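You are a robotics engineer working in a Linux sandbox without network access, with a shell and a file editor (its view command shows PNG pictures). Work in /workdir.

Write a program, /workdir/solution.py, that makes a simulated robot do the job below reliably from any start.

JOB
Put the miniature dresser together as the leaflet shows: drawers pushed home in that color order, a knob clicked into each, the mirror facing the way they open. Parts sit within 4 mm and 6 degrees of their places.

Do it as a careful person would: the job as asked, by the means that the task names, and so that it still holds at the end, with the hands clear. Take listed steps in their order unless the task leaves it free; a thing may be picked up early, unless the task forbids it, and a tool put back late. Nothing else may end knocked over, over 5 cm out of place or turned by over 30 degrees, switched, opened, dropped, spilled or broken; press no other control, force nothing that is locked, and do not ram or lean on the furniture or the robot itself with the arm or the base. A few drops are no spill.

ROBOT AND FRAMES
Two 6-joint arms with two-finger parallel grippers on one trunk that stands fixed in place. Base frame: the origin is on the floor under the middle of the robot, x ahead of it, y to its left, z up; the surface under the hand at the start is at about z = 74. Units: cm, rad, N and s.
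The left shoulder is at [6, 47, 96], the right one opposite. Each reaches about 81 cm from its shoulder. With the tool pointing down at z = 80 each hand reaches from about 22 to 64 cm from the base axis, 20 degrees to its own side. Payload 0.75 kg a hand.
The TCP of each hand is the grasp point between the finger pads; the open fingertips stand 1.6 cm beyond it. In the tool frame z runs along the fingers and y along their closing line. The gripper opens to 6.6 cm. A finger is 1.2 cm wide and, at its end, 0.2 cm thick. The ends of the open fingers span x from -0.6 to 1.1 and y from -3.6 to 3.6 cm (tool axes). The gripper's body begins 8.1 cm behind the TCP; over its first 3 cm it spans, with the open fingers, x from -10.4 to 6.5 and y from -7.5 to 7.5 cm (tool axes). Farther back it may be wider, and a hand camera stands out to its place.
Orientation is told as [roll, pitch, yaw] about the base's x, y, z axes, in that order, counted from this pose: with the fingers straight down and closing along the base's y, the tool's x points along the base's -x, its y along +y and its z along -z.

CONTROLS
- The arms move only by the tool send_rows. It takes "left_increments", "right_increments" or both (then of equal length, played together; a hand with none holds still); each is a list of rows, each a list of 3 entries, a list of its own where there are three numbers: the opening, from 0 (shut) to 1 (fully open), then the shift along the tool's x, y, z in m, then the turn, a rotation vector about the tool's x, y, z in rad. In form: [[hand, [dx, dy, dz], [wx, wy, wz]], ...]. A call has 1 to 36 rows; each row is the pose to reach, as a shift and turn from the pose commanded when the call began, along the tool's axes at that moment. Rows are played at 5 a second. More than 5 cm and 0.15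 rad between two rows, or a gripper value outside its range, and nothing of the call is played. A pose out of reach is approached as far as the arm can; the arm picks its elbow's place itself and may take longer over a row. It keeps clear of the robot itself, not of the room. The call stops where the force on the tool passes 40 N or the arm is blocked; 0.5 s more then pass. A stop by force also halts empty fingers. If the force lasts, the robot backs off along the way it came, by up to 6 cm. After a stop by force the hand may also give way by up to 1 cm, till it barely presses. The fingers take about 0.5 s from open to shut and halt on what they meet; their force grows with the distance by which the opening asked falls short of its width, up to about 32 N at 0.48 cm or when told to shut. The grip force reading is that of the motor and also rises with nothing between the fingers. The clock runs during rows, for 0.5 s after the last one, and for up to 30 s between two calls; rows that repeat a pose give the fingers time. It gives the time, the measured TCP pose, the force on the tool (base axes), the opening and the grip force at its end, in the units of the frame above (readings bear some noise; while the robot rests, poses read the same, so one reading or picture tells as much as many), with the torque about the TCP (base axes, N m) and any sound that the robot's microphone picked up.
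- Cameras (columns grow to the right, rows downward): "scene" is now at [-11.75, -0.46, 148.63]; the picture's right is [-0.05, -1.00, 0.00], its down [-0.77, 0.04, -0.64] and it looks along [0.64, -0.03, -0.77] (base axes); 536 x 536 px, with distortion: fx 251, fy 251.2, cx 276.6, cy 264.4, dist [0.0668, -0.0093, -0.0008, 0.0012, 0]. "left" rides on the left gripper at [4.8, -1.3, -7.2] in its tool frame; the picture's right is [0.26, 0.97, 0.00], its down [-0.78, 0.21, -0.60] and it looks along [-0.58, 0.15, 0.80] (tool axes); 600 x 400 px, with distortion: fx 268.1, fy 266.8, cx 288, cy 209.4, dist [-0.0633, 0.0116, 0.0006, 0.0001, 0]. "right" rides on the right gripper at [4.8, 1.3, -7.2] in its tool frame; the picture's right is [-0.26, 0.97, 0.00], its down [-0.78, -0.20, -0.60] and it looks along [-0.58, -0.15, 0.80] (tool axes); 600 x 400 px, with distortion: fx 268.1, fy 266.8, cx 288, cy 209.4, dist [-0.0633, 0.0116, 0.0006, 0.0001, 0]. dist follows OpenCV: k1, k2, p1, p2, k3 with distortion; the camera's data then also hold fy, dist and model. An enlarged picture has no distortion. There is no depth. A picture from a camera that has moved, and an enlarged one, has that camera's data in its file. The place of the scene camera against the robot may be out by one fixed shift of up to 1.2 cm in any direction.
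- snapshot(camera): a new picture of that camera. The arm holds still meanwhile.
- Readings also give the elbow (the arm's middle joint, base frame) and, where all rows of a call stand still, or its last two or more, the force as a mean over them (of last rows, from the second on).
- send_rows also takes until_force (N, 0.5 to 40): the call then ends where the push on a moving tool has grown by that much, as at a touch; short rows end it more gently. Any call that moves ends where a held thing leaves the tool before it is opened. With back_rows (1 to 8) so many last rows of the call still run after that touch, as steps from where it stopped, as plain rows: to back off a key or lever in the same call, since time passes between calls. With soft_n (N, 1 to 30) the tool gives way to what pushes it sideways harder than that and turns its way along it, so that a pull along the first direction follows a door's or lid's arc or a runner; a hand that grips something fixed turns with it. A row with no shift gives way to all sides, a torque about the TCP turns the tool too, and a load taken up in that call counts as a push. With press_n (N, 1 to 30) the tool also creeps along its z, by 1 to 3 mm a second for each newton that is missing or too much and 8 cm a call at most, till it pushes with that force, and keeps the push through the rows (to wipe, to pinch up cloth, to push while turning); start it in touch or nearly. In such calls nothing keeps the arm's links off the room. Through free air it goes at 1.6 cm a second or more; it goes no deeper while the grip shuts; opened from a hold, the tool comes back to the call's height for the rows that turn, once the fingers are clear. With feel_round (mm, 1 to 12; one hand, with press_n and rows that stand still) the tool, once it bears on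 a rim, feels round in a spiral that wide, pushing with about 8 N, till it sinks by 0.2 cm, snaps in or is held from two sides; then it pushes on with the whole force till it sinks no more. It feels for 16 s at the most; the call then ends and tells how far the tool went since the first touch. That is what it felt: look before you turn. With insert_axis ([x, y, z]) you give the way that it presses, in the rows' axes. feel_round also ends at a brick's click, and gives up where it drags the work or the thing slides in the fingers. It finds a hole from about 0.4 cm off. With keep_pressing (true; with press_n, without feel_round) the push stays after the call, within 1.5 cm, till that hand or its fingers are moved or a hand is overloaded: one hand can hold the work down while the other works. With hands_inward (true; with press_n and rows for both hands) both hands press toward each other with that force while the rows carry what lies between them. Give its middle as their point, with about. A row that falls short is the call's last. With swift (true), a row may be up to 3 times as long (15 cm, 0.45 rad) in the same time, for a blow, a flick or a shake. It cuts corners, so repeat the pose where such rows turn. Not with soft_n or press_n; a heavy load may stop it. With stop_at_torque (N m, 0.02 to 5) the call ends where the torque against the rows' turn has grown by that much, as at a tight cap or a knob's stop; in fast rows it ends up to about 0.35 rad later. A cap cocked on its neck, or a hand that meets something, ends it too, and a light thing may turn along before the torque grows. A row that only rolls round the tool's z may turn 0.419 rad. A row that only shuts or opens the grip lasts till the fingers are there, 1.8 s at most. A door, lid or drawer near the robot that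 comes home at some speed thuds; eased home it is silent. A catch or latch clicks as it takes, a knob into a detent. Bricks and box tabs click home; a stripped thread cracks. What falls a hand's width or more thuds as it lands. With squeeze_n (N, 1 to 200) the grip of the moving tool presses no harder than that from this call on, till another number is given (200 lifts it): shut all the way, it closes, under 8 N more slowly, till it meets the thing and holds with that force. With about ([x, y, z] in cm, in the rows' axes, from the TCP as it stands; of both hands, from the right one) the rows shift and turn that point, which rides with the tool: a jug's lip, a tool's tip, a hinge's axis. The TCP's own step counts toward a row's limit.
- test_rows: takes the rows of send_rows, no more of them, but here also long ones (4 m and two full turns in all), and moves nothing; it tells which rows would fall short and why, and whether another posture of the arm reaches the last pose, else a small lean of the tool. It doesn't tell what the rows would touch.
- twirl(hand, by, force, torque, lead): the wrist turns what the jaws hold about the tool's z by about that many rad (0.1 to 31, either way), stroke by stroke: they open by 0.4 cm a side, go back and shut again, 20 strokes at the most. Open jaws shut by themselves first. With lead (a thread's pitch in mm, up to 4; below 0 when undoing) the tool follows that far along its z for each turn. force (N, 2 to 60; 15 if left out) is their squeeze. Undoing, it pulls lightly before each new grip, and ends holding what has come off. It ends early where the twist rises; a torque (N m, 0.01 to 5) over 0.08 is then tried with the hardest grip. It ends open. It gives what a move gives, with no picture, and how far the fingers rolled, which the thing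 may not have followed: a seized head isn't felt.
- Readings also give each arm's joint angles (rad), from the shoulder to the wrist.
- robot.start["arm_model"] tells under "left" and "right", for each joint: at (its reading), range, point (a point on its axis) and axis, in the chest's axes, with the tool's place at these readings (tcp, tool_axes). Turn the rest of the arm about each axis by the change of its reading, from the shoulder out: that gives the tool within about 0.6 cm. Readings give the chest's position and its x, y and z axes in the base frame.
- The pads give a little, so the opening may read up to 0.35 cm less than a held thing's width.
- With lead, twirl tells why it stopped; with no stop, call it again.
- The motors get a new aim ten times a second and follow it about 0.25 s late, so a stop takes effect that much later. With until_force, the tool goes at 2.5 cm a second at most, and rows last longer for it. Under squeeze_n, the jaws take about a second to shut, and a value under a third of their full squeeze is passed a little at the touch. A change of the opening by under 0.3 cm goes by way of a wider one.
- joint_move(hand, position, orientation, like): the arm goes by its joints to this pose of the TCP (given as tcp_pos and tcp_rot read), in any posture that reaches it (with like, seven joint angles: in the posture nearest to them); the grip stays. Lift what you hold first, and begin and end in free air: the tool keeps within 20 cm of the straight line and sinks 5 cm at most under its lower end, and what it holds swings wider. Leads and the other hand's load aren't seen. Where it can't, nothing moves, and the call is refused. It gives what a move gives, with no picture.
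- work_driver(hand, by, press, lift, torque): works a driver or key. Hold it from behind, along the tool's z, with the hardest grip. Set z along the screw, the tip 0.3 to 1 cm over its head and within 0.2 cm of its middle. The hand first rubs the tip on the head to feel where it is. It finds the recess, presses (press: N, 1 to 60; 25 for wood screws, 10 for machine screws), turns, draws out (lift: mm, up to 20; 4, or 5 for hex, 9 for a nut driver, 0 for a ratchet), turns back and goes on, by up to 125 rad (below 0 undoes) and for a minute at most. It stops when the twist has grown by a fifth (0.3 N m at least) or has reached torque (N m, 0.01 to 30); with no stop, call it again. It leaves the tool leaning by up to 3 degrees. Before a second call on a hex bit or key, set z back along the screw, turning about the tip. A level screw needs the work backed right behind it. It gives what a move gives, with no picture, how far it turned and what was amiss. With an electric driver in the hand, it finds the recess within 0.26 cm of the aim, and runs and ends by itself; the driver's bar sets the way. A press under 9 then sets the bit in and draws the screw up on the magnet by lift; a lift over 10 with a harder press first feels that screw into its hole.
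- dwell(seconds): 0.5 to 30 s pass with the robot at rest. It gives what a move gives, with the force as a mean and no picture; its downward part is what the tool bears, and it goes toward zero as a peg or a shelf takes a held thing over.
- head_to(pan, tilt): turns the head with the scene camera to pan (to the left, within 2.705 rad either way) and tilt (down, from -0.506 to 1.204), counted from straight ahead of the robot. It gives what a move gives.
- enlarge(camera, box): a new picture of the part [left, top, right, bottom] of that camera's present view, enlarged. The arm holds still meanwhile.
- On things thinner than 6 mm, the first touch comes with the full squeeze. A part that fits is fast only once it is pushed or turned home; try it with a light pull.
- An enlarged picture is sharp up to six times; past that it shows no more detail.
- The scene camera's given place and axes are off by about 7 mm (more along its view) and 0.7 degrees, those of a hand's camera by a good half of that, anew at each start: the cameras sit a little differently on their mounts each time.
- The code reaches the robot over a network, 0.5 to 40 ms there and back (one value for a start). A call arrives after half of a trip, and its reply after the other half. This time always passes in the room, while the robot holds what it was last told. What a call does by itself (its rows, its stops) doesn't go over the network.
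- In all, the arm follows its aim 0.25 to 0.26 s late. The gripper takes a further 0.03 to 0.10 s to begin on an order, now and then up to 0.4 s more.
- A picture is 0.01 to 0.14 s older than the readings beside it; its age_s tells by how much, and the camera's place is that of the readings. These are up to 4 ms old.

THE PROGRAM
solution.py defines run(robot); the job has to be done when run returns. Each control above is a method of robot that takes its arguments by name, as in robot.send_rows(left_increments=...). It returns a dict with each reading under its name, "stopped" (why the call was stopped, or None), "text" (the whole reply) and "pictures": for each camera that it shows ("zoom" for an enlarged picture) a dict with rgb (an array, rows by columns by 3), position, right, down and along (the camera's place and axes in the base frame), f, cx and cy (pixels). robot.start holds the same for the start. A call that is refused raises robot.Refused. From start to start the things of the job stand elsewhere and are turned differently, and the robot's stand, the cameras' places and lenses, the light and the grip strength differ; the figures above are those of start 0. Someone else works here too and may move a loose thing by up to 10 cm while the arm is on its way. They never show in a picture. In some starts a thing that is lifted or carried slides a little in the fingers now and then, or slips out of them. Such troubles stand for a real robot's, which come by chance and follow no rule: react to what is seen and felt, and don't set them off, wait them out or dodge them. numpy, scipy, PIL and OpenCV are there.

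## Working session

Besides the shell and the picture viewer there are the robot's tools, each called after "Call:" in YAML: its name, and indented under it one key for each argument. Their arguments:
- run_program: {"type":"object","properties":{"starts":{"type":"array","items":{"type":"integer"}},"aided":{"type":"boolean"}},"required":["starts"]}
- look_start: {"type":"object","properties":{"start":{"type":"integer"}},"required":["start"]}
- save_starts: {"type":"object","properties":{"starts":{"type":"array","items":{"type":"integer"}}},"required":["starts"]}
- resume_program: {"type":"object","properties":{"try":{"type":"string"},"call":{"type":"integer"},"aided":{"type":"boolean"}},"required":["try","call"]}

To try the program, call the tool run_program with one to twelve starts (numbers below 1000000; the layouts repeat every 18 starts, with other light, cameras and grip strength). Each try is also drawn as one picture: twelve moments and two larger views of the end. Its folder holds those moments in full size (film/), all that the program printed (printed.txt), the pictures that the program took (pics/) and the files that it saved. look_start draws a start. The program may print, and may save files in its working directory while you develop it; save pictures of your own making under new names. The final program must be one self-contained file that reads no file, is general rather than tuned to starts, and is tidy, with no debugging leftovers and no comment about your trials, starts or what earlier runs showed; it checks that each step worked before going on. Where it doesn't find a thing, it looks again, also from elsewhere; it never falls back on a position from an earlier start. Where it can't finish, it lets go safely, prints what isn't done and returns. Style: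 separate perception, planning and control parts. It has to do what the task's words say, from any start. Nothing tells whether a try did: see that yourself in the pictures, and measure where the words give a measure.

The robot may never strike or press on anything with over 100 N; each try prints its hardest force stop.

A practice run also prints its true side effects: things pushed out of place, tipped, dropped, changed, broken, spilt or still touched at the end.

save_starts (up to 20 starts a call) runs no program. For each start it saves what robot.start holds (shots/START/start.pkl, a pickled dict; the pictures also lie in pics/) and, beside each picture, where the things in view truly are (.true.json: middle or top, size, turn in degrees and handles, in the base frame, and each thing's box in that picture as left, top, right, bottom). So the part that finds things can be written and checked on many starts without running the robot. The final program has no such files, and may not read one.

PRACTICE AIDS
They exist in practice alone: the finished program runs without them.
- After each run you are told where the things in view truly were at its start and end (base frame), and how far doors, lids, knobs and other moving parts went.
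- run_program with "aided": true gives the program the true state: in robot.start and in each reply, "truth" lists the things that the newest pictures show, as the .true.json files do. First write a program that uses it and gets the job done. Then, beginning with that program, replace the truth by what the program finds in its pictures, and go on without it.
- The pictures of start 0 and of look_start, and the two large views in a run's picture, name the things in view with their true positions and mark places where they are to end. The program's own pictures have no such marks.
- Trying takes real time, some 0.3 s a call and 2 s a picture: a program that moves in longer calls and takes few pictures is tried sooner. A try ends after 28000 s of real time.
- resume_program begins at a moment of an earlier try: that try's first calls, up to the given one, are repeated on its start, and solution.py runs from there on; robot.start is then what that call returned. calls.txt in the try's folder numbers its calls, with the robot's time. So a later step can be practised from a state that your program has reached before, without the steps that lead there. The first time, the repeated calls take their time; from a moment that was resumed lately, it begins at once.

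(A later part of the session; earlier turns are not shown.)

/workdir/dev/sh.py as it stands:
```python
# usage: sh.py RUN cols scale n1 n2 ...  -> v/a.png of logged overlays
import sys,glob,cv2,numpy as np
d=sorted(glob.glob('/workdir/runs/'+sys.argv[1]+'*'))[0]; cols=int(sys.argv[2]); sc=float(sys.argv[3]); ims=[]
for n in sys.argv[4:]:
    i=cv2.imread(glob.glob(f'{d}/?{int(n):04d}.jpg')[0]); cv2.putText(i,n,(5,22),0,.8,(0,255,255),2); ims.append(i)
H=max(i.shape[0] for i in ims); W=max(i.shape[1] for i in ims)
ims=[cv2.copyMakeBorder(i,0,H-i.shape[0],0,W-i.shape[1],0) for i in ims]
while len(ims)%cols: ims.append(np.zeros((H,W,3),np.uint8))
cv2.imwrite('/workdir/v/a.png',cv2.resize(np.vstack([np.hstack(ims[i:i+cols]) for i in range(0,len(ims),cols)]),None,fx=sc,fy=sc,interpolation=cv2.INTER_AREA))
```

```bash
cd /workdir && tail -60 runs/034_start101/trace.txt
```

```text
   #265 look l FAIL hand 0.00 0.0 | cream q0.00 0.00 0.0 | carcass q0.00 0.00 0.0  23.2s 
fit the cream drawer: the cream and its seat are not where they were thought to be
== 10 fit the cream drawer  #265 t=435 real=794 c50
   #274 front []
   #274 survey missing [] moved [] 8.3s
   plan cream left last=True from [ 27.  40. 110.] along [ 0.05  0.02 -1.  ] to [36.  2. 94.] along [ 0.86 -0.51 -0.08] cam [-0.51 -0.86  0.05] 0.4s
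   #279 look l FAIL hand 0.00 0.0 | cream q0.00 0.00 0.0 | carcass q0.00 0.00 0.0  28.3s 
fit the cream drawer: the cream and its seat are not where they were thought to be
== 10 fit the cream drawer  #279 t=475 real=893 c51
   #288 front []
   #288 survey missing [] moved [] 6.1s
   plan cream left last=True from [ 27.  40. 110.] along [ 0.05  0.02 -1.  ] to [36.  2. 94.] along [ 0.86 -0.51 -0.08] cam [-0.51 -0.86  0.05] 0.3s
   #293 look l FAIL hand 0.00 0.0 | cream q0.00 0.00 0.0 | carcass q0.00 0.00 0.0  24.0s 
fit the cream drawer: the cream and its seat are not where they were thought to be
== 10 fit the cream drawer  #293 t=513 real=979 c52
   #302 front []
   #302 survey missing [] moved [] 5.7s
   plan cream left last=True from [ 27.  40. 110.] along [ 0.04  0.02 -1.  ] to [36.  2. 94.] along [ 0.86 -0.51 -0.08] cam [-0.51 -0.86  0.05] 0.4s
   #307 look l 0.72/453 0.85/664 hand 0.11 0.2 | cream q0.52 0.83 43.9 | carcass q0.90 0.04 0.2  22.4s WIDE
        seen [-5.36  0.31 13.98  1.04 43.55  1.91]
fit the cream drawer: the left arm cannot reach a pose
== 10 fit the cream drawer  #308 t=571 real=1085 c53
   #317 front []
   #317 survey missing [] moved [] 8.3s
   plan cream left last=True from [ 27.  40. 110.] along [ 0.05  0.02 -1.  ] to [37.  2. 94.] along [ 0.26 -0.96 -0.12] cam [-0.96 -0.27  0.04] 0.5s
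   #321 look l 0.83/370 0.90/539 hand 0.06 0.2 | cream q0.57 0.18 3.9 | carcass q0.94 0.04 0.3  23.9s WIDE
        seen [-0.09  0.49 11.68  3.44  0.85 -1.05]
   #322 guide [ 0.06  0.08 10.13 -0.39  0.1  -0.12] [-6.0, 4.2, 3.2] w3.65
   #324 look l 0.83/362 0.89/555 hand 0.07 0.1 | cream q0.58 0.01 0.1 | carcass q0.94 0.02 0.2  15.3s 
        seen [ 0.05  0.04 10.13 -0.3   0.13 -0.17]
   #325 guide [ 0.08  0.12  9.21 -0.2   0.07 -0.04] [-6.6, 5.6, 1.7] w3.65
   #326 guide [-0.14  0.51  9.8   0.06  0.35  0.25] [7.6, -5.2, -7.5] w3.65
   #327 guide [-0.12  0.31  9.27 -0.3   0.02 -0.02] [-7.2, 6.1, 1.5] w3.65
   #328 guide [0.   0.54 9.81 0.16 0.13 0.39] [7.1, -6.2, -6.7] w3.65
   #329 guide [ 0.12  0.19  9.21 -0.11 -0.15  0.03] [-7.4, 3.6, 2.1] w3.65
   #330 guide [-0.04  0.52  9.71  0.14  0.16  0.09] [7.4, -6.2, -6.9] w3.65
   #331 guide [ 0.05  0.19  9.32 -0.19  0.01  0.17] [-5.9, 5.5, 3.7] w3.65
   #332 guide [ 0.07  0.36  7.66 -0.29 -0.15  0.34] [-5.1, 4.2, 3.5] w3.65
   #334 look l 0.80/399 0.87/554 hand 0.06 0.1 | cream q0.53 0.01 0.3 | carcass q0.91 0.03 0.4  28.6s 
        seen [ 0.13  0.41  7.56 -0.01  0.04  0.31]
   #335 guide [ 0.04  0.06  4.28 -0.11 -0.02  0.23] [-8.1, 5.1, 3.1] w3.65
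   #337 look l 0.82/449 0.86/540 hand 0.01 0.1 | cream q0.54 0.01 0.2 | carcass q0.87 0.02 0.3  21.6s 
        seen [ 0.02  0.07  4.29 -0.   -0.08  0.19]
   #338 fingers (5.8,) -> 5.74
   #343 look r FAIL hand 0.00 0.0 | cream q0.00 0.00 0.0 | carcass q0.00 0.00 0.0  4.9s 
fit the cream drawer: the cream drawer is not where it was thought to be
== 10 fit the cream drawer  #343 t=673 real=1357 c54
   #351 front ['cream 4.53']
   #351 survey missing [] moved [] 5.9s
   #355 look r FAIL hand 0.00 0.0 | cream q0.00 0.00 0.0 | carcass q0.00 0.00 0.0  5.8s 
fit the cream drawer: the cream drawer is not where it was thought to be
== 10 fit the cream drawer  #355 t=694 real=1389 c55
   #364 front ['cream 4.53']
   #364 survey missing [] moved [] 5.9s
   #367 look r FAIL hand 0.00 0.0 | cream q0.00 0.00 0.0 | carcass q0.00 0.00 0.0  5.1s 
fit the cream drawer: the cream drawer is not where it was thought to be
   #375 front ['cream 4.53']
   #375 survey missing [] moved [] 5.8s
Not done: fit the cream drawer; fit the green drawer; fit the teal drawer; fit the blue drawer; make sure of shelf 3; make sure of shelf 2; fit the blue drawer's knob; fit the teal drawer's knob; fit the green drawer's knob; fit the cream drawer's knob; fit the mirror
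== end #375 t=726 real=1437
```

```bash
cd /workdir && python dev/sh.py 034_start101 3 1.0 265 321 337 343 355 367 2>&1 | tail -3; ls runs/034_start101 | head -100 | tr '\n' ' '
```

```text
c00.pk c01.pk c02.pk c03.pk c04.pk c05.pk c09.pk c10.pk c50.pk c51.pk c52.pk c53.pk c54.pk c55.pk c99.pk calls.txt f0209.jpg f0227.jpg f0256.jpg f0274.jpg f0288.jpg f0302.jpg f0317.jpg f0351.jpg f0364.jpg f0375.jpg film film.png k0011.jpg k0032.jpg l0013.jpg l0013.pk l0015.jpg l0015.pk l0017.jpg l0017.pk l0019.jpg l0019.pk l0022.jpg l0022.pk l0024.jpg l0024.pk l0026.jpg l0026.pk l0028.jpg l0028.pk l0031.jpg l0031.pk l0038.jpg l0038.pk l0044.jpg l0044.pk l0047.jpg l0047.pk l0053.jpg l0053.pk l0059.jpg l0059.pk l0066.jpg l0066.pk l0069.jpg l0069.pk l0080.jpg l0080.pk l0083.jpg l0083.pk l0087.jpg l0087.pk l0095.jpg l0095.pk l0102.jpg l0102.pk l0105.jpg l0105.pk l0116.jpg l0116.pk l0119.jpg l0119.pk l0123.jpg l0123.pk l0131.jpg l0131.pk l0138.jpg l0138.pk l0141.jpg l0141.pk l0148.jpg l0148.pk l0151.jpg l0151.pk l0155.jpg l0155.pk l0163.jpg l0163.pk l0170.jpg l0170.pk l0173.jpg l0173.pk l0189.jpg l0189.pk 
```

```bash
cd /workdir && cat src/d_finding.py | sed -n 1,200p
```

```text
# ======================================================================================
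# Perception: colours, and finding the parts
# ======================================================================================

class Palette:
    """Tells how much a colour looks like a material, with the bench top as the white balance."""

    BENCH_RGB = np.array([170.0, 152.0, 105.0])
    # For each material: (log brightness, log red/green, log green/blue) from dark to bright, and the two spreads.
    TONES = {
        BENCH: ([(4.3, 0.14, 0.42), (4.9, 0.11, 0.35), (5.15, 0.10, 0.33)], (0.025, 0.04)),
        MAHOGANY: ([(2.6, 0.7, 0.4), (3.4, 0.62, 0.59), (4.0, 0.48, 0.44), (4.55, 0.38, 0.3)], (0.06, 0.11)),
        OAK: ([(3.1, 0.4, 0.72), (4.0, 0.34, 0.79), (4.8, 0.22, 0.54), (5.1, 0.19, 0.5)], (0.035, 0.07)),
        COPPER: ([(2.4, 0.36, 0.1), (2.8, 0.72, 0.32), (3.2, 0.82, 0.64), (3.5, 0.71, 0.84), (3.9, 0.62, 0.77), (4.45, 0.47, 0.53),
                  (5.2, 0.39, 0.44)], (0.05, 0.11)),
        CREAM: ([(3.6, 0.05, 0.16), (4.2, 0.07, 0.26), (5.4, 0.03, 0.21), (5.7, 0.02, 0.16)], (0.025, 0.04)),
        GREEN: ([(3.3, -0.26, 0.46), (4.3, -0.22, 0.42), (5.4, -0.2, 0.27)], (0.035, 0.06)),
        TEAL: ([(2.7, -0.75, 0.1), (3.8, -1.0, 0.14), (5.0, -0.82, 0.05)], (0.14, 0.06)),
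        BLUE: ([(2.5, -0.2, -0.3), (3.4, -0.44, -0.39), (4.8, -0.45, -0.36)], (0.06, 0.06)),
        ROBOT: ([(2.3, 0.0, 0.07), (4.3, 0.0, 0.07)], (0.07, 0.1)),
        HOLE: ([(2.2, 0.4, 0.15), (3.9, 0.2, 0.3)], (0.5, 0.5)),
        STEEL: ([(2.7, 0.05, 0.4), (5.3, 0.15, 0.4)], (0.2, 0.3)),
        UNKNOWN: ([(2.0, 0.0, 0.0), (6.0, 0.0, 0.0)], (9.0, 9.0)),
    }
    LEVELS = np.arange(2.0, 6.0, 0.05)

    def __init__(self, bench_rgb):
        self.gain = (self.BENCH_RGB / bench_rgb).astype(np.float32)
        self.table = np.zeros((len(self.TONES), len(self.LEVELS), 5), np.float32)
        for material, (knots, spreads) in self.TONES.items():
            levels, reds, greens = np.array(knots).T
            grain = 1.5 / np.exp(self.LEVELS)
            beyond = (self.LEVELS - np.clip(self.LEVELS, levels[0], levels[-1])) / 0.15
            self.table[material] = np.c_[np.interp(self.LEVELS, levels, reds), np.interp(self.LEVELS, levels, greens),
                                         np.hypot(spreads[0], grain), np.hypot(spreads[1], grain), beyond ** 2]

    def likeness(self, colours, material, tolerance=1.0):
        logs = np.log(colours * self.gain + 8)
        level = np.clip((logs.mean(-1) - self.LEVELS[0]) / 0.05, 0, len(self.LEVELS) - 1).astype(int)
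        red, green, red_spread, green_spread, beyond = np.moveaxis(self.table[material, level], -1, 0)
        miss = ((logs[..., 0] - logs[..., 1] - red) / red_spread) ** 2 + ((logs[..., 1] - logs[..., 2] - green) / green_spread) ** 2
        clipped = colours.max(-1) > 246
        miss = np.where(clipped, miss / 6, miss) + np.where(clipped & (material == CREAM), 0, beyond)
        return np.exp(-0.25 * np.maximum(miss / tolerance ** 2 - 2, 0))

    @classmethod
    def of_bench(cls, colours):
        """The palette for a set of colours of which the bench top makes up the largest part."""
        logs = np.log(colours + 8) @ np.array([[1, -1, 0], [0, 1, -1], [0.1, 0.1, 0.1]]).T
        logs, colours = (values[(logs[:, 0] > -0.05) & (logs[:, 1] > 0.1)] for values in (logs, colours))
        if len(logs) < 40:
            return None
        near = np.linalg.norm(logs[::len(logs) // 200 + 1, None] - logs, axis=2) < 0.06
        return cls(np.median(colours[near[near.sum(1).argmax()]], 0))


def pixel_grid(low, high, step):
    return np.stack(np.meshgrid(np.arange(low[0], high[0], step), np.arange(low[1], high[1], step)), -1).astype(float)


def stitch(pictures):
    """One wide picture from enlarged pictures of the same camera."""
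    f = pictures[0]["f"]
    corners = np.array([(np.array([(0, 0), p["rgb"].shape[1::-1]]) - (p["cx"], p["cy"])) * f / p["f"] for p in pictures])
    low, high = np.ceil([corners[:, 0, 0].min(), corners[:, 0, 1].max()]), np.floor([corners[:, 1, 0].max(), corners[:, 1, 1].min()])
    width, height = (high - low).astype(int)
    nearest = np.abs(np.arange(width)[:, None] + low[0] - corners[:, :, 0].mean(1)).argmin(1)
    rgb = np.zeros((height, width, 3), np.uint8)
    for k, p in enumerate(pictures):
        scale = p["f"] / f
        warp = np.c_[np.eye(2) * scale, (low + 0.5) * scale + (p["cx"] - 0.5, p["cy"] - 0.5)]
        tile = cv2.warpAffine(np.asarray(p["rgb"]), warp, (width, height), flags=cv2.INTER_CUBIC | cv2.WARP_INVERSE_MAP, borderMode=cv2.BORDER_REPLICATE)
        rgb[:, nearest == k] = tile[:, nearest == k]
    return {"rgb": rgb, "f": f, "cx": -low[0], "cy": -low[1]}


def resting(shape, up, yaw, spot, level=TABLE):
    """The pose of a shape that rests with its own direction `up` upward and its middle over the spot."""
    rotation = turn(Z * yaw) @ frame(up, X if abs(up[0]) < 0.5 else Y)[:3, :3].T
    middle = rotation @ shape.centre
    return pose(rotation, (spot[0] - middle[0], spot[1] - middle[1], level - (shape.hull @ rotation[2]).min()))


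def settled(shape, world):
    """Where a part comes to rest that is let go at this pose: a knob that is aslant tips onto its side."""
    if shape is not KNOB or world[2, 2] < -0.9:
        return world
    return resting(KNOB, KNOB.stances[2][0], heading(world[:, 2]) - np.pi / 2, apply(world, KNOB.centre))


def nests(shape, bodies):
    """The empty holes or slots that some of these bodies have for a part of this shape, as (base, pose)."""
    every = [(base, base.world @ nest) for base in bodies for nest in NESTS.get((base.shape, shape), ())]
    return [(base, world) for base, world in every if all(norm((body.world - world)[:2, 3]) > 2 for body in bodies if body.shape is shape)]


def leans(part):
    """Whether a large part is askew, as where it has fallen against something."""
    ups = np.vstack([np.eye(3), -np.eye(3), *(up for up, _ in part.shape.stances)])
    return part.shape.radius > 3 and (ups @ part.world[2, :3]).max() < math.cos(0.04)


def sliding(node, shifts, yaw, slack=0.02, lean=0.0):
    """The freedom of a thing that rests on the bench. The standing carcass is set upright; if touched, it may lean."""
    world, jumps = node.world, [(0, 0, 0, 0, 0, way * 3.6 * yaw) for way in (-1, 1)]
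    if node.shape is not CARCASS or world[2, 2] < 0.995:
        slack = 0.25 if leans(node) else slack
        return Freedom(node, (shifts, shifts, slack), (5 * slack, 5 * slack, yaw), jumps=jumps)
    node.put(resting(CARCASS, Z, heading(world[:, 0]), world[:2, 3]))
    return Freedom(node, (shifts, shifts, slack), (5 * slack + lean, 5 * slack + lean / 2, yaw), node.world, apply(node.world, (0, LEG_Y, 0)), jumps=jumps)


def coverage(view, body, scenery, tolerance=1.4):
    """How well the colours suit a body's visible faces, and what share of the body is in sight."""
    pixels, depths = view.project(apply(body.world, body.shape.hull))
    if depths.min() < 1:
        pixels = np.array([(0, 0), view.size])
    low, high = pixels.min(0), pixels.max(0)
    grid = pixel_grid(low, high, max(1.0, math.sqrt(np.prod(high - low) / 500))).reshape(-1, 2)
    eye, rays = view.camera.world[:3, 3], view.rays(grid)
    distance, owner, material, _ = cast(eye, rays, [body])
    whole = (owner == 0).sum()
    shown = np.flatnonzero((owner == 0) & view.inside(grid))
    shown = shown[cast(eye, rays[shown], [other for other in scenery if other is not body])[0] > distance[shown] - 0.05]
    if len(shown) < 8:
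        return 0.0, 0.0
    colours = view.sample(grid[shown, None])[:, 0]
    return float(np.average(view.palette.likeness(colours, material[shown], tolerance), weights=lit(colours))), len(shown) / whole


def quality(fit, *bodies, tolerance=1.4):
    """From 0 to 1: how well edges and colours bear fitted bodies out, in the views that show enough of them."""
    scores, weights = [], []
    for view, body in itertools.product(fit.views, bodies):
        (edges, strokes), (colours, shown) = fit.match(body, view), coverage(view, body, fit.scenery, tolerance)
        if strokes > 2.5 and shown > 0.12:
            scores.append(edges * (0.45 + 0.55 * colours))
            weights.append(strokes * shown)
    return float(np.average(scores, weights=weights)) if scores else None


class Search:
    """Looks in one view for parts whose place is not known, among the things that are.

    `closer` gives an enlarged view of some points. What looks like a small part is judged in that.
    """

    FAINT, FAIR, SURE = 0.45, 0.62, 0.7

    def __init__(self, view, scenery, closer=None):
        self.view, self.scenery, self.closer = view, scenery, closer

    def seeds(self, shape, count):
        """Pixels over the bench with much of a shape's colour that no known thing accounts for."""
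        view, stride = self.view, 3
        grid = pixel_grid((0, 0), view.size // stride, 1) * stride + (stride - 1) / 2
        evidence = np.max([view.material_map(stride, paint) for paint in shape.paints], 0)
        evidence = evidence * (1 - view.material_map(stride, BENCH) * (view.small(stride).max(2) < 246))
        spots = view.on_level(grid.reshape(-1, 2), TABLE + min(shape.radius / 2, 7))
        ends = {body.shape: body.world[0, 3] for body in self.scenery}
        allowed = (view.on_level(grid.reshape(-1, 2), TABLE)[:, 0] > ends[WORKTOP]) & (spots[:, 0] < ends.get(SILL, 68) + 2) & (np.abs(spots[:, 1]) < 62)
        evidence = evidence * (allowed.reshape(evidence.shape) & (evidence > 0.2))
        ids, eye = np.flatnonzero(evidence), view.camera.world[:3, 3]
        expected = cast(eye, view.rays(grid.reshape(-1, 2)[ids]), self.scenery)[2]
        suits = view.palette.likeness(view.small(stride).reshape(-1, 3)[ids], expected, 1.4)
        evidence.flat[ids] *= np.where(np.isin(expected, (UNKNOWN, BENCH)), 1, 1 - suits)
        if not evidence.any():
            return
        size = shape.radius * view.f / np.median(np.linalg.norm(spots[evidence.ravel() > 0] - eye, axis=1)) / stride
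        density = cv2.GaussianBlur(evidence, (0, 0), 0.45 * size)
        if shape.radius < 3:
            density -= cv2.GaussianBlur(evidence, (0, 0), 1.6 * size)
        for _ in range(count):
            row, column = np.unravel_index(density.argmax(), density.shape)
            if density[row, column] < 0.04:
                return
            yield grid[row, column]
            cv2.circle(density, (int(column), int(row)), int(0.9 * size) + 1, 0, -1)

    def levels(self, shape, seed):
        """The heights that a shape seen at this pixel may rest on."""
        eye = self.view.camera.world[:3, 3]
        rays = self.view.rays(seed + pixel_grid((-1, -1), (2, 2), 1).reshape(-1, 2) * 0.4 * shape.radius * self.view.f / (eye[2] - TABLE))
        distance, _, material, normal = cast(eye, rays, self.scenery)
        heights = np.round(eye[2] + rays[:, 2] * distance, 1)[(normal[:, 2] > 0.95) & ~np.isin(material, (ROBOT, UNKNOWN, BENCH))]
        return sorted({TABLE, *(height for height in heights if (np.abs(heights - height) < 0.2).sum() > 4)})

    def poses(self, shape, seed, stances):
        """Every resting pose that puts the shape's middle on this pixel, and its holes or slots near there."""
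        for (up, period), level in itertools.product(stances, self.levels(shape, seed)):
            height = apply(resting(shape, up, 0, (0, 0), level), shape.centre)[2]
            spot = self.view.on_level(seed, height)[0]
            for yaw in range(0, max(period, 1), 15 if shape.radius > 3 else 30):
                yield resting(shape, up, math.radians(yaw), spot, level)
        for _, nest in nests(shape, self.scenery):
            middle = apply(nest, shape.centre)
            if norm(self.view.on_level(seed, middle[2])[0] - middle) < 2.5:
                yield nest
```

```bash
cd /workdir && cat src/f_control.py
```

```text
# ======================================================================================
# Control: the arms and the cameras
# ======================================================================================

class Setback(Exception):
    """A step did not go as planned; the scene has to be looked at anew."""


class NoPlan(Setback):
    """There is no way to move a part as things stand."""


class Calibration(Kinematics):
    """Where the hand truly is for given joint readings, learnt from its camera by a Kalman filter.

    The state holds the joints' offsets, a shift of the shoulder, an offset at the fingertips and a
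    local error, which fades as the arm moves on.
    """

    JOINTS, BASE, TIP, LOCAL = slice(0, 6), slice(6, 9), slice(9, 15), slice(15, 21)
    SPREAD = np.r_[0.02, 0.02, 0.02, 0.045, 0.045, 0.045, 1.0, 1.0, 0.4, [0.12] * 3, [0.008] * 3, [0.14] * 3, [0.006] * 3]

    def __init__(self, side, chest):
        super().__init__(side, chest)
        self.state, self.doubt = np.zeros(21), np.diag(self.SPREAD ** 2)

    def corrections(self):
        tip, local = self.state[self.TIP], self.state[self.LOCAL]
        return pose(turn(tip[3:]), tip[:3]), turn(local[3:]), local[:3] + self.state[self.BASE]

    def links(self, q):
        elbow, wrist, tool, axes = super().links(q + self.state[self.JOINTS])
        tip, rotation, step = self.corrections()
        tool = tool @ tip
        tool[..., :3, :3], tool[..., :3, 3] = rotation @ tool[..., :3, :3], tool[..., :3, 3] + step
        return elbow + step, wrist + step, tool, axes

    def solve(self, tool):
        tip, rotation, step = self.corrections()
        tool = np.array(tool, float)
        tool[..., :3, :3], tool[..., :3, 3] = rotation.T @ tool[..., :3, :3], tool[..., :3, 3] - step
        q = super().solve(tool @ inverse(tip))[0] - self.state[self.JOINTS]
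        return q, ((q > JOINT_LOW) & (q < JOINT_HIGH)).all(-1)

    def slopes(self, q):
        return np.hstack([self.jacobian(q), np.eye(6, 3), np.kron(np.eye(2), self.tool(q)[:3, :3]), np.eye(6)])

    def covariance(self, q, slack=0.0):
        slopes = self.slopes(q)
        return slopes @ self.doubt @ slopes.T + np.diag((slack * self.SPREAD[self.LOCAL]) ** 2)

    def drift(self, travel):
        """The joints have moved by so much (rad)."""
        kept = np.ones(21)
        kept[self.LOCAL] = math.exp(-travel / 0.8)
        self.state, self.doubt = self.state * kept, self.doubt * np.outer(kept, kept) + np.diag(self.SPREAD ** 2 * (1 - kept ** 2))

    def loosen(self, factor):
        """Something, such as a load, may have bent the arm by this many times the local error."""
        self.doubt[self.LOCAL, self.LOCAL] += np.diag((factor * self.SPREAD[self.LOCAL]) ** 2)

    def observe(self, q, tool, covariance):
        """Take over a fit that began from this filter's own pose and covariance."""
        expected = self.covariance(q)
        gain = self.doubt @ self.slopes(q).T @ np.linalg.inv(expected)
        self.state = self.state + gain @ difference(tool, self.tool(q))
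        self.state[self.LOCAL] += difference(tool, self.tool(q))
        self.doubt = self.doubt - gain @ (expected - covariance) @ gain.T


class Servos:
    """How far each joint stays behind its aim, from weight and friction; refined after every free move."""

    # Per joint (mrad): friction, friction per N m, sag per N m, offset.
    PRIOR = np.array([(4.5, 0, 0, 0), (6, 1.5, -2.7, 0), (5, 1.0, -2.7, 0), (5, 0, -9, 0), (3.5, 0, -6, 0), (6, 0, 0, 0)], float)
    SPREAD = np.array([(1.5, 0, 0, 1), (2, 0.6, 0.6, 2), (2, 0.6, 0.6, 2), (2, 2, 3, 1), (1.5, 1, 2, 1), (2, 0, 0, 1)], float)

    def __init__(self, motors):
        self.motors, self.load = motors, 0.0
        self.values, self.doubts = self.PRIOR.copy(), np.array([np.diag(spread ** 2) for spread in self.SPREAD])

    def features(self, q, ways):
        elbow, wrist, tool, axes = self.motors.links(q)
        shoulder = self.motors.shoulder
        pivots, torques = np.array([shoulder, shoulder, elbow, wrist, wrist, wrist]), np.zeros(6)
        for mass, centre, joints in ((0.8, 0.2 * shoulder + 0.8 * elbow, 2), (0.7, (elbow + wrist) / 2, 3),
                                     (0.9, wrist + 9 * tool[:3, 2], 5), (self.load, tool[:3, 3], 5)):
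            torques[:joints] += (axes * np.cross(centre - pivots, -0.098 * mass * Z)).sum(1)[:joints]
        return np.c_[ways, ways * np.abs(torques), torques, np.ones(6)]

    def lag(self, q, ways):
        return (self.features(q, ways) * self.values).sum(1) / 1000

    def learn(self, q, ways, lags, joints):
        features = self.features(q, ways)
        for j in np.flatnonzero(joints):
            miss, pull = 1000 * lags[j] - features[j] @ self.values[j], self.doubts[j] @ features[j]
            if abs(miss) < 12:
                gain = pull / (features[j] @ pull + 1.5 ** 2)
                self.values[j] += gain * miss
                self.doubts[j] += np.diag(self.SPREAD[j] ** 2) * 0.003 - np.outer(gain, pull)


class Arm:
    """One arm. It is told true tool poses or joint postures, and keeps frames of its parts up to date."""

    OPEN = 6.6

    def __init__(self, robot, side):
        self.robot, self.side = robot, side
        chest = robot.start["chest position"]
        self.motors, self.model = Kinematics(side, chest), Calibration(side, chest)
        self.servos = Servos(self.motors)
        self.hand = Frame(np.eye(4), None, PALM)
        self.fingers = {way: Frame(np.eye(4), self.hand, shape) for way, shape in FINGERS.items()}
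        self.limbs = [Frame(np.eye(4), None, LIMB) for _ in range(2)]
        self.q, self.snaps = self.motors.from_reading(robot.start[side + "_joint angles"]), 0
        self.read(robot.start)
        self.mount = inverse(self.motors.tool(self.q)) @ camera_pose(robot.start["pictures"][side])
        self.camera = Frame(self.mount, self.hand, LENS)
        self.bodies = [self.hand, self.camera, *self.fingers.values(), *self.limbs]
        self.aim, self.ways, self.opening = self.q.copy(), np.zeros(6), self.OPEN
        self.held = self.grip = self.pinched = self.refuge = None
        self.palettes, self.failed_grips = [], []

    @property
    def tool(self):
        return self.hand.world

    def read(self, reply):
        """Take the posture from the tool pose as read, which is finer than the joint angles as read."""
        self.reply, self.width = reply, reply[self.side + "_gripper_width"]
        self.snaps += any(word in str(reply.get("heard")) for word in ("snap", "click"))
        rotation = Rotation.from_euler("xyz", reply[self.side + "_tcp_rot"]).as_matrix() @ TOOL_DOWN
        q, coarse = self.motors.solve(pose(rotation, reply[self.side + "_tcp_pos"]))[0], self.motors.from_reading(reply[self.side + "_joint angles"])
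        q = q if np.abs(q - coarse).max() < 0.02 else coarse
        self.model.drift(norm((q - self.q) * (1, 1, 1, 0.6, 0.6, 0.6)))
        self.q = q
        self.place_frames()

    def place_frames(self):
        elbow, wrist, self.hand.local, _ = self.model.links(self.q)
        for way, finger in self.fingers.items():
            finger.local = shift(y=way * self.width / 2)
        for limb, start, end in zip(self.limbs, (self.model.shoulder, elbow), (elbow, wrist)):
            limb.local = frame(end - start, (0.01, 0.02, 1), start)

    def palette_for(self, palette):
        """A picture's own palette, unless it has none or shade has made it unlike the usual one of this camera."""
        self.palettes += [palette] * (palette is not None)
        usual = sorted(self.palettes, key=lambda each: each.gain[1])[len(self.palettes) // 3] if self.palettes else None
        return palette if palette and palette.gain[1] < 1.5 * usual.gain[1] else usual

    def balls(self):
        centres, radii = arm_balls(self.model, self.q, hand_balls(self.width))
        chosen = (radii > 0) | (np.arange(len(radii)) % 10 == 4) | (np.arange(len(radii)) % 10 == 9)
        return centres[chosen], np.maximum(radii[chosen], 1.2)

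    def synchronise(self):
        """Make the pose that rows count from a known one."""
        tool = self.motors.tool(self.aim)
        orientation = Rotation.from_matrix(tool[:3, :3] @ TOOL_DOWN).as_euler("xyz")
        self.read(self.robot.joint_move(hand=self.side, position=tool[:3, 3].tolist(), orientation=orientation.tolist(),
                                        like=self.motors.to_reading(self.aim).tolist()))

    def rows(self, aims):
        """Rows through these aims, with more put in where two lie too far apart; and the aims of all rows."""
        back, rows, reached = inverse(self.motors.tool(self.aim)), [], [self.aim]
        for aim in aims:
            distance, angle = gap(self.motors.tool(aim), self.motors.tool(reached[-1]))
            reached += list(np.linspace(reached[-1], aim, int(max(distance / 4.6, angle / 0.14)) + 2)[1:])
        for tool in back @ self.motors.tool(np.array(reached[1:])):
            rows.append([min(1.0, self.opening / self.OPEN), (tool[:3, 3] / 100).tolist(), turn_vector(tool).tolist()])
        return rows, reached[1:]

    def play(self, aims, **options):
        """Send the motors through these aims. Gives the reason if the robot stopped on the way."""
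        while len(aims):
            rows, aims = self.rows(aims)
            reply = self.robot.send_rows(**{self.side + "_increments": rows[:36]}, **options)
            self.aim, aims = aims[:36][-1], aims[36:]
            self.read(reply)
            short = any("out of reach" in key for key in reply)
            if reply["stopped"] or short:
                self.aim, self.ways = self.q.copy(), np.zeros(6)
                if short:
                    self.synchronise()
                return reply["stopped"] or "a pose is out of reach"
        return None

    def aims_for(self, postures):
        """Aims that lead the joints through these postures in spite of their lag."""
        aims, last = [], self.q.copy()
        for q in postures:
            moving = np.abs(q - last) > 6e-4
            self.ways, last = np.where(moving, np.sign(q - last), self.ways), np.where(moving, q, last)
            aims.append(q + self.servos.lag(q, self.ways))
        return aims

    def follow(self, postures, free=True, **options):
        """Move through the postures. In free air a stop is a setback, and the servos' lag is learnt."""
        postures = np.vstack([self.q, postures])
        aims = self.aims_for(postures[1:])
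        stopped = self.play(aims + aims[-1:], **options)
        if stopped and free:
            raise Setback(f"the {self.side} arm stopped: {stopped}")
        if free:
            lately = postures[-1] - postures[max(0, len(postures) - 4)]
            self.servos.learn(self.q, self.ways, self.aim - self.q, lately * self.ways > 0.008)
        return stopped

    def through(self, tools, **options):
        """Move through tool poses. A small lack of reach is put up with; at a larger one the move ends in a setback."""
        postures = np.clip(self.model.solve(np.array(tools))[0], JOINT_LOW - 0.05, JOINT_HIGH + 0.05)
        misses = np.linalg.norm((self.model.tool(postures) - tools)[:, :3, 3], axis=1)
        jumps = np.abs(np.diff(np.vstack([self.q, postures]), axis=0)).max(1)
        count = np.minimum.accumulate((misses < 1.0) & (jumps < 0.8)).sum()
        stopped = self.follow(postures[:count], **options) if count else None
        if count < len(postures):
            raise Setback(f"the {self.side} arm cannot reach a pose")
        return stopped

    def withdraw(self, step=0.8):
        """Go straight to the refuge, as far as the arm can."""
        if self.refuge is not None:
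            with suppress(Setback):
                self.straight(self.refuge, step, free=False)
        self.refuge = None

    def straight(self, tool, step=2.0, **options):
        return self.through(line(self.tool, tool, step, 0.05 * step), **options)

    def set_fingers(self, opening, squeeze=200):
        """Open or shut the fingers and wait till they rest."""
        self.opening = opening
        for _ in range(3):
            before = self.width
            self.play([self.aim], squeeze_n=squeeze)
            if abs(self.width - before) < 0.1 or abs(self.width - opening) < 0.15:
                break


def camera_pose(picture):
    return pose(Rotation.from_matrix(np.c_[picture["right"], picture["down"], picture["along"]]).as_matrix(), picture["position"])


class Eyes:
    """Takes pictures, and brings the scene and the arms' calibration into line with them."""

    HEAD = (0.0, 0.9)
    FIELD = np.array([(x, y, TABLE) for x in (20, 62) for y in (-46, 46)] + [(56, 0, TABLE + 24), (15, 0, TABLE)], float)

    def __init__(self, robot, scene, arms):
        self.robot, self.scene, self.arms = robot, scene, arms
        self.robot_bodies = [body for arm in arms for body in arm.bodies]
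        self.lenses, self.finger_views = dict(robot.start["pictures"]), {}
        self.camera = self.palette = None

    def scenery(self):
        return self.scene.known + self.robot_bodies

    def box(self, name, camera, points, margin):
        """The corners of these points' patch in a camera's plain picture."""
        lens, local = self.lenses[name], apply(inverse(camera.world), points)
        plane = local[:, :2] / np.maximum(local[:, 2:], 1)
        radial = np.minimum((plane ** 2).sum(1, keepdims=True), 1.5)
        pixels = plane * (1 + lens["dist"][0] * radial + lens["dist"][1] * radial ** 2) * lens["f"] + (lens["cx"], lens["cy"])
        return pixels.min(0) - margin, pixels.max(0) + margin

    def enlarged(self, name, low, high, most=6.0):
        size = np.array(self.lenses[name]["rgb"].shape[1::-1])
        half = size / 2 * np.clip(((high - low) / size).max(), 1 / most, 1)
        middle = np.clip((low + high) / 2, half, size - half)
        return self.robot.enlarge(camera=name, box=[int(v) for v in np.rint(np.r_[middle - half, middle + half])])["pictures"]["zoom"]

    def face_bench(self):
        self.robot.head_to(pan=self.HEAD[0], tilt=self.HEAD[1])
        self.robot.dwell(seconds=0.6)
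        self.camera = Frame(camera_pose(self.robot.snapshot(camera="scene")["pictures"]["scene"]))

    def panorama(self):
        low, high = self.box("scene", self.camera, self.FIELD, 4)
        side = high[1] - low[1]
        lefts = np.linspace(low[0], high[0] - side, math.ceil((high[0] - low[0]) / (0.96 * side)))
        view = View(stitch([self.enlarged("scene", np.array([left, low[1]]), np.array([left + side, high[1]])) for left in lefts]), self.camera)
        if self.palette is None:
            spots = np.stack(np.meshgrid(np.arange(25, 50), np.arange(-35, 36), [TABLE]), -1).reshape(-1, 1, 3)
            self.palette = Palette.of_bench(view.sample(view.project(spots)[0])[:, 0])
        view.palette = self.palette
        return view

    def close_up(self, points):
        return View(self.enlarged("scene", *self.box("scene", self.camera, points, 5)), self.camera, self.palette)

    def hand_view(self, arm, points=None):
        if points is None:
            picture = self.robot.snapshot(camera=arm.side)["pictures"][arm.side]
        else:
            picture = self.enlarged(arm.side, *self.box(arm.side, arm.camera, points, 25), most=2.5)
        view = View(picture, arm.camera)
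        grid = pixel_grid((8, 8), view.size - 8, 16).reshape(-1, 2)
        bench = (cast(arm.camera.world[:3, 3], view.rays(grid), self.scenery())[2] == BENCH) & (self.scene.room_at(view.on_level(grid, TABLE)) > 1.5)
        palette = Palette.of_bench(view.sample(grid[bench, None])[:, 0]) if bench.sum() > 60 else None
        view.palette = arm.palette_for(palette)
        return view

    def survey(self):
        """Look over the whole bench with the scene camera."""
        scene, view = self.scene, self.panorama()
        if scene.rack in scene.known:
            scene.check(view, self.robot_bodies)
            scene.search(view, self.robot_bodies, self.close_up, unusual=True)
        elif scene.find_rack(view, self.robot_bodies):
            scene.search(view, self.robot_bodies, self.close_up)
            scene.adjust(view, self.robot_bodies)
            for rider in (scene.mirror, *scene.shelves):
                rider.attach(None)
        scene.map_bench(view, self.robot_bodies)
        if scene.carcass in scene.loose() and scene.carcass.world[2, 2] > 0.99 and any(map(scene.home, scene.bays)):
            scene.check_front(self.close_up(apply(scene.carcass.world, CARCASS.hull)), self.robot_bodies)

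    def search_by_hand(self, arm):
        fit = self.look(arm)
        self.scene.search(fit.views[0] if fit else self.hand_view(arm), self.robot_bodies, partial(self.hand_view, arm), unusual=True)

    def find_fingers(self, arm):
        """Measure where the hand's camera sits from how it sees the open fingers before several backgrounds.

        Tells whether that is done: when the fit is borne out, or more pictures are not likely to help.
        """
        view = self.hand_view(arm)
        views = self.finger_views.setdefault(arm, [View(self.lenses[arm.side], arm.camera, view.palette)])
        views.append(view)
        fingers, arm.camera.local = list(arm.fingers.values()), arm.mount
        freedom = Freedom(arm.camera, (0.35, 0.35, 0.5), 0.4, arm.camera.world, arm.camera.world[:3, 3])
        fit = Fit(views, fingers, [freedom], fingers).restart(16, (26, 12, 6))
        return min(fit.match(finger)[0] for finger in fingers) > 0.8 or len(views) > 3

    def marks(self, fit, freedoms):
        """For the hand and the first two free frames: below 0 where a fit is wrong, from 1 up where it is good.

        Colours that odd light may account for keep a fit from being good, but do not make it wrong.
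        """
        edges, strokes = fit.match(view=fit.views[0])
        marks = np.full(3, np.inf)
        if strokes > 10:
            marks[0] = (edges - 0.55) / 0.15
        for k, freedom in enumerate(freedoms[:2], 1):
            poor, good = (0.5, 0.72) if freedom.node.shape.radius > 5 else (0.37, 0.58)
            bodies = self.scene.family(freedom.node)
            if (score := quality(fit, *bodies)) is not None:
                score = score if score > poor else min(quality(fit, *bodies, tolerance=3.0), poor + 0.01)
                marks[k] = (score - poor) / (good - poor)
        return marks if np.isfinite(marks).any() else -marks

    def look(self, arm, freedoms=(), close=None, detail=None):
        """Fit the hand, and other free frames, to the hand's camera and perhaps to the scene camera's close-up.

        `close` and `detail` are the points that the scene camera and the hand's camera are to enlarge. A poor
        fit is tried again with wider freedoms. If none is borne out, nothing changes and the result is None.
        """
        views = [self.hand_view(arm, detail)] + ([self.close_up(close)] if close is not None else [])
        arm.model.loosen(0.25)
        trials = [(0, 1, None)] + [(0, 3, jump) for freedom in freedoms[:1] for jump in (None, *freedom.jumps)] + [(4, 2, None)]
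        best, settled = (-np.inf, None, None, None), False
        for slack, spread, jump in trials:
            if jump is not None and settled:
                continue
            hand = Freedom(arm.hand, covariance=arm.model.covariance(arm.q, slack), pivot=arm.tool[:3, 3])
            loose = [freedom.widened(spread, None if k else jump) for k, freedom in enumerate(freedoms)]
            fit = Fit(views, self.scene.anchors(), [hand, *loose], self.scenery()).solve()
            marks = self.marks(fit, freedoms)
            if marks.min() > 0:
                score = np.minimum(marks, 1.5)[np.isfinite(marks)].sum() - 0.2 * (spread > 1) - 0.2 * (slack > 0) - 0.15 * (jump is not None)
                best = max(best, (score, fit, fit.values, slack), key=lambda entry: entry[0])
            for freedom in (hand, *freedoms):
                freedom.set(np.zeros(6))
            settled |= marks.min() > 0 and marks[1] > 1
            if marks.min() > 1:
                break
        _, fit, values, slack = best
        if fit is not None:
            fit.set(values)
            root = fit.freedoms[0].root
            arm.model.loosen(slack)
            arm.model.observe(arm.q, arm.tool, root @ fit.covariance[:6, :6] @ root.T)
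            arm.place_frames()
        return fit
```

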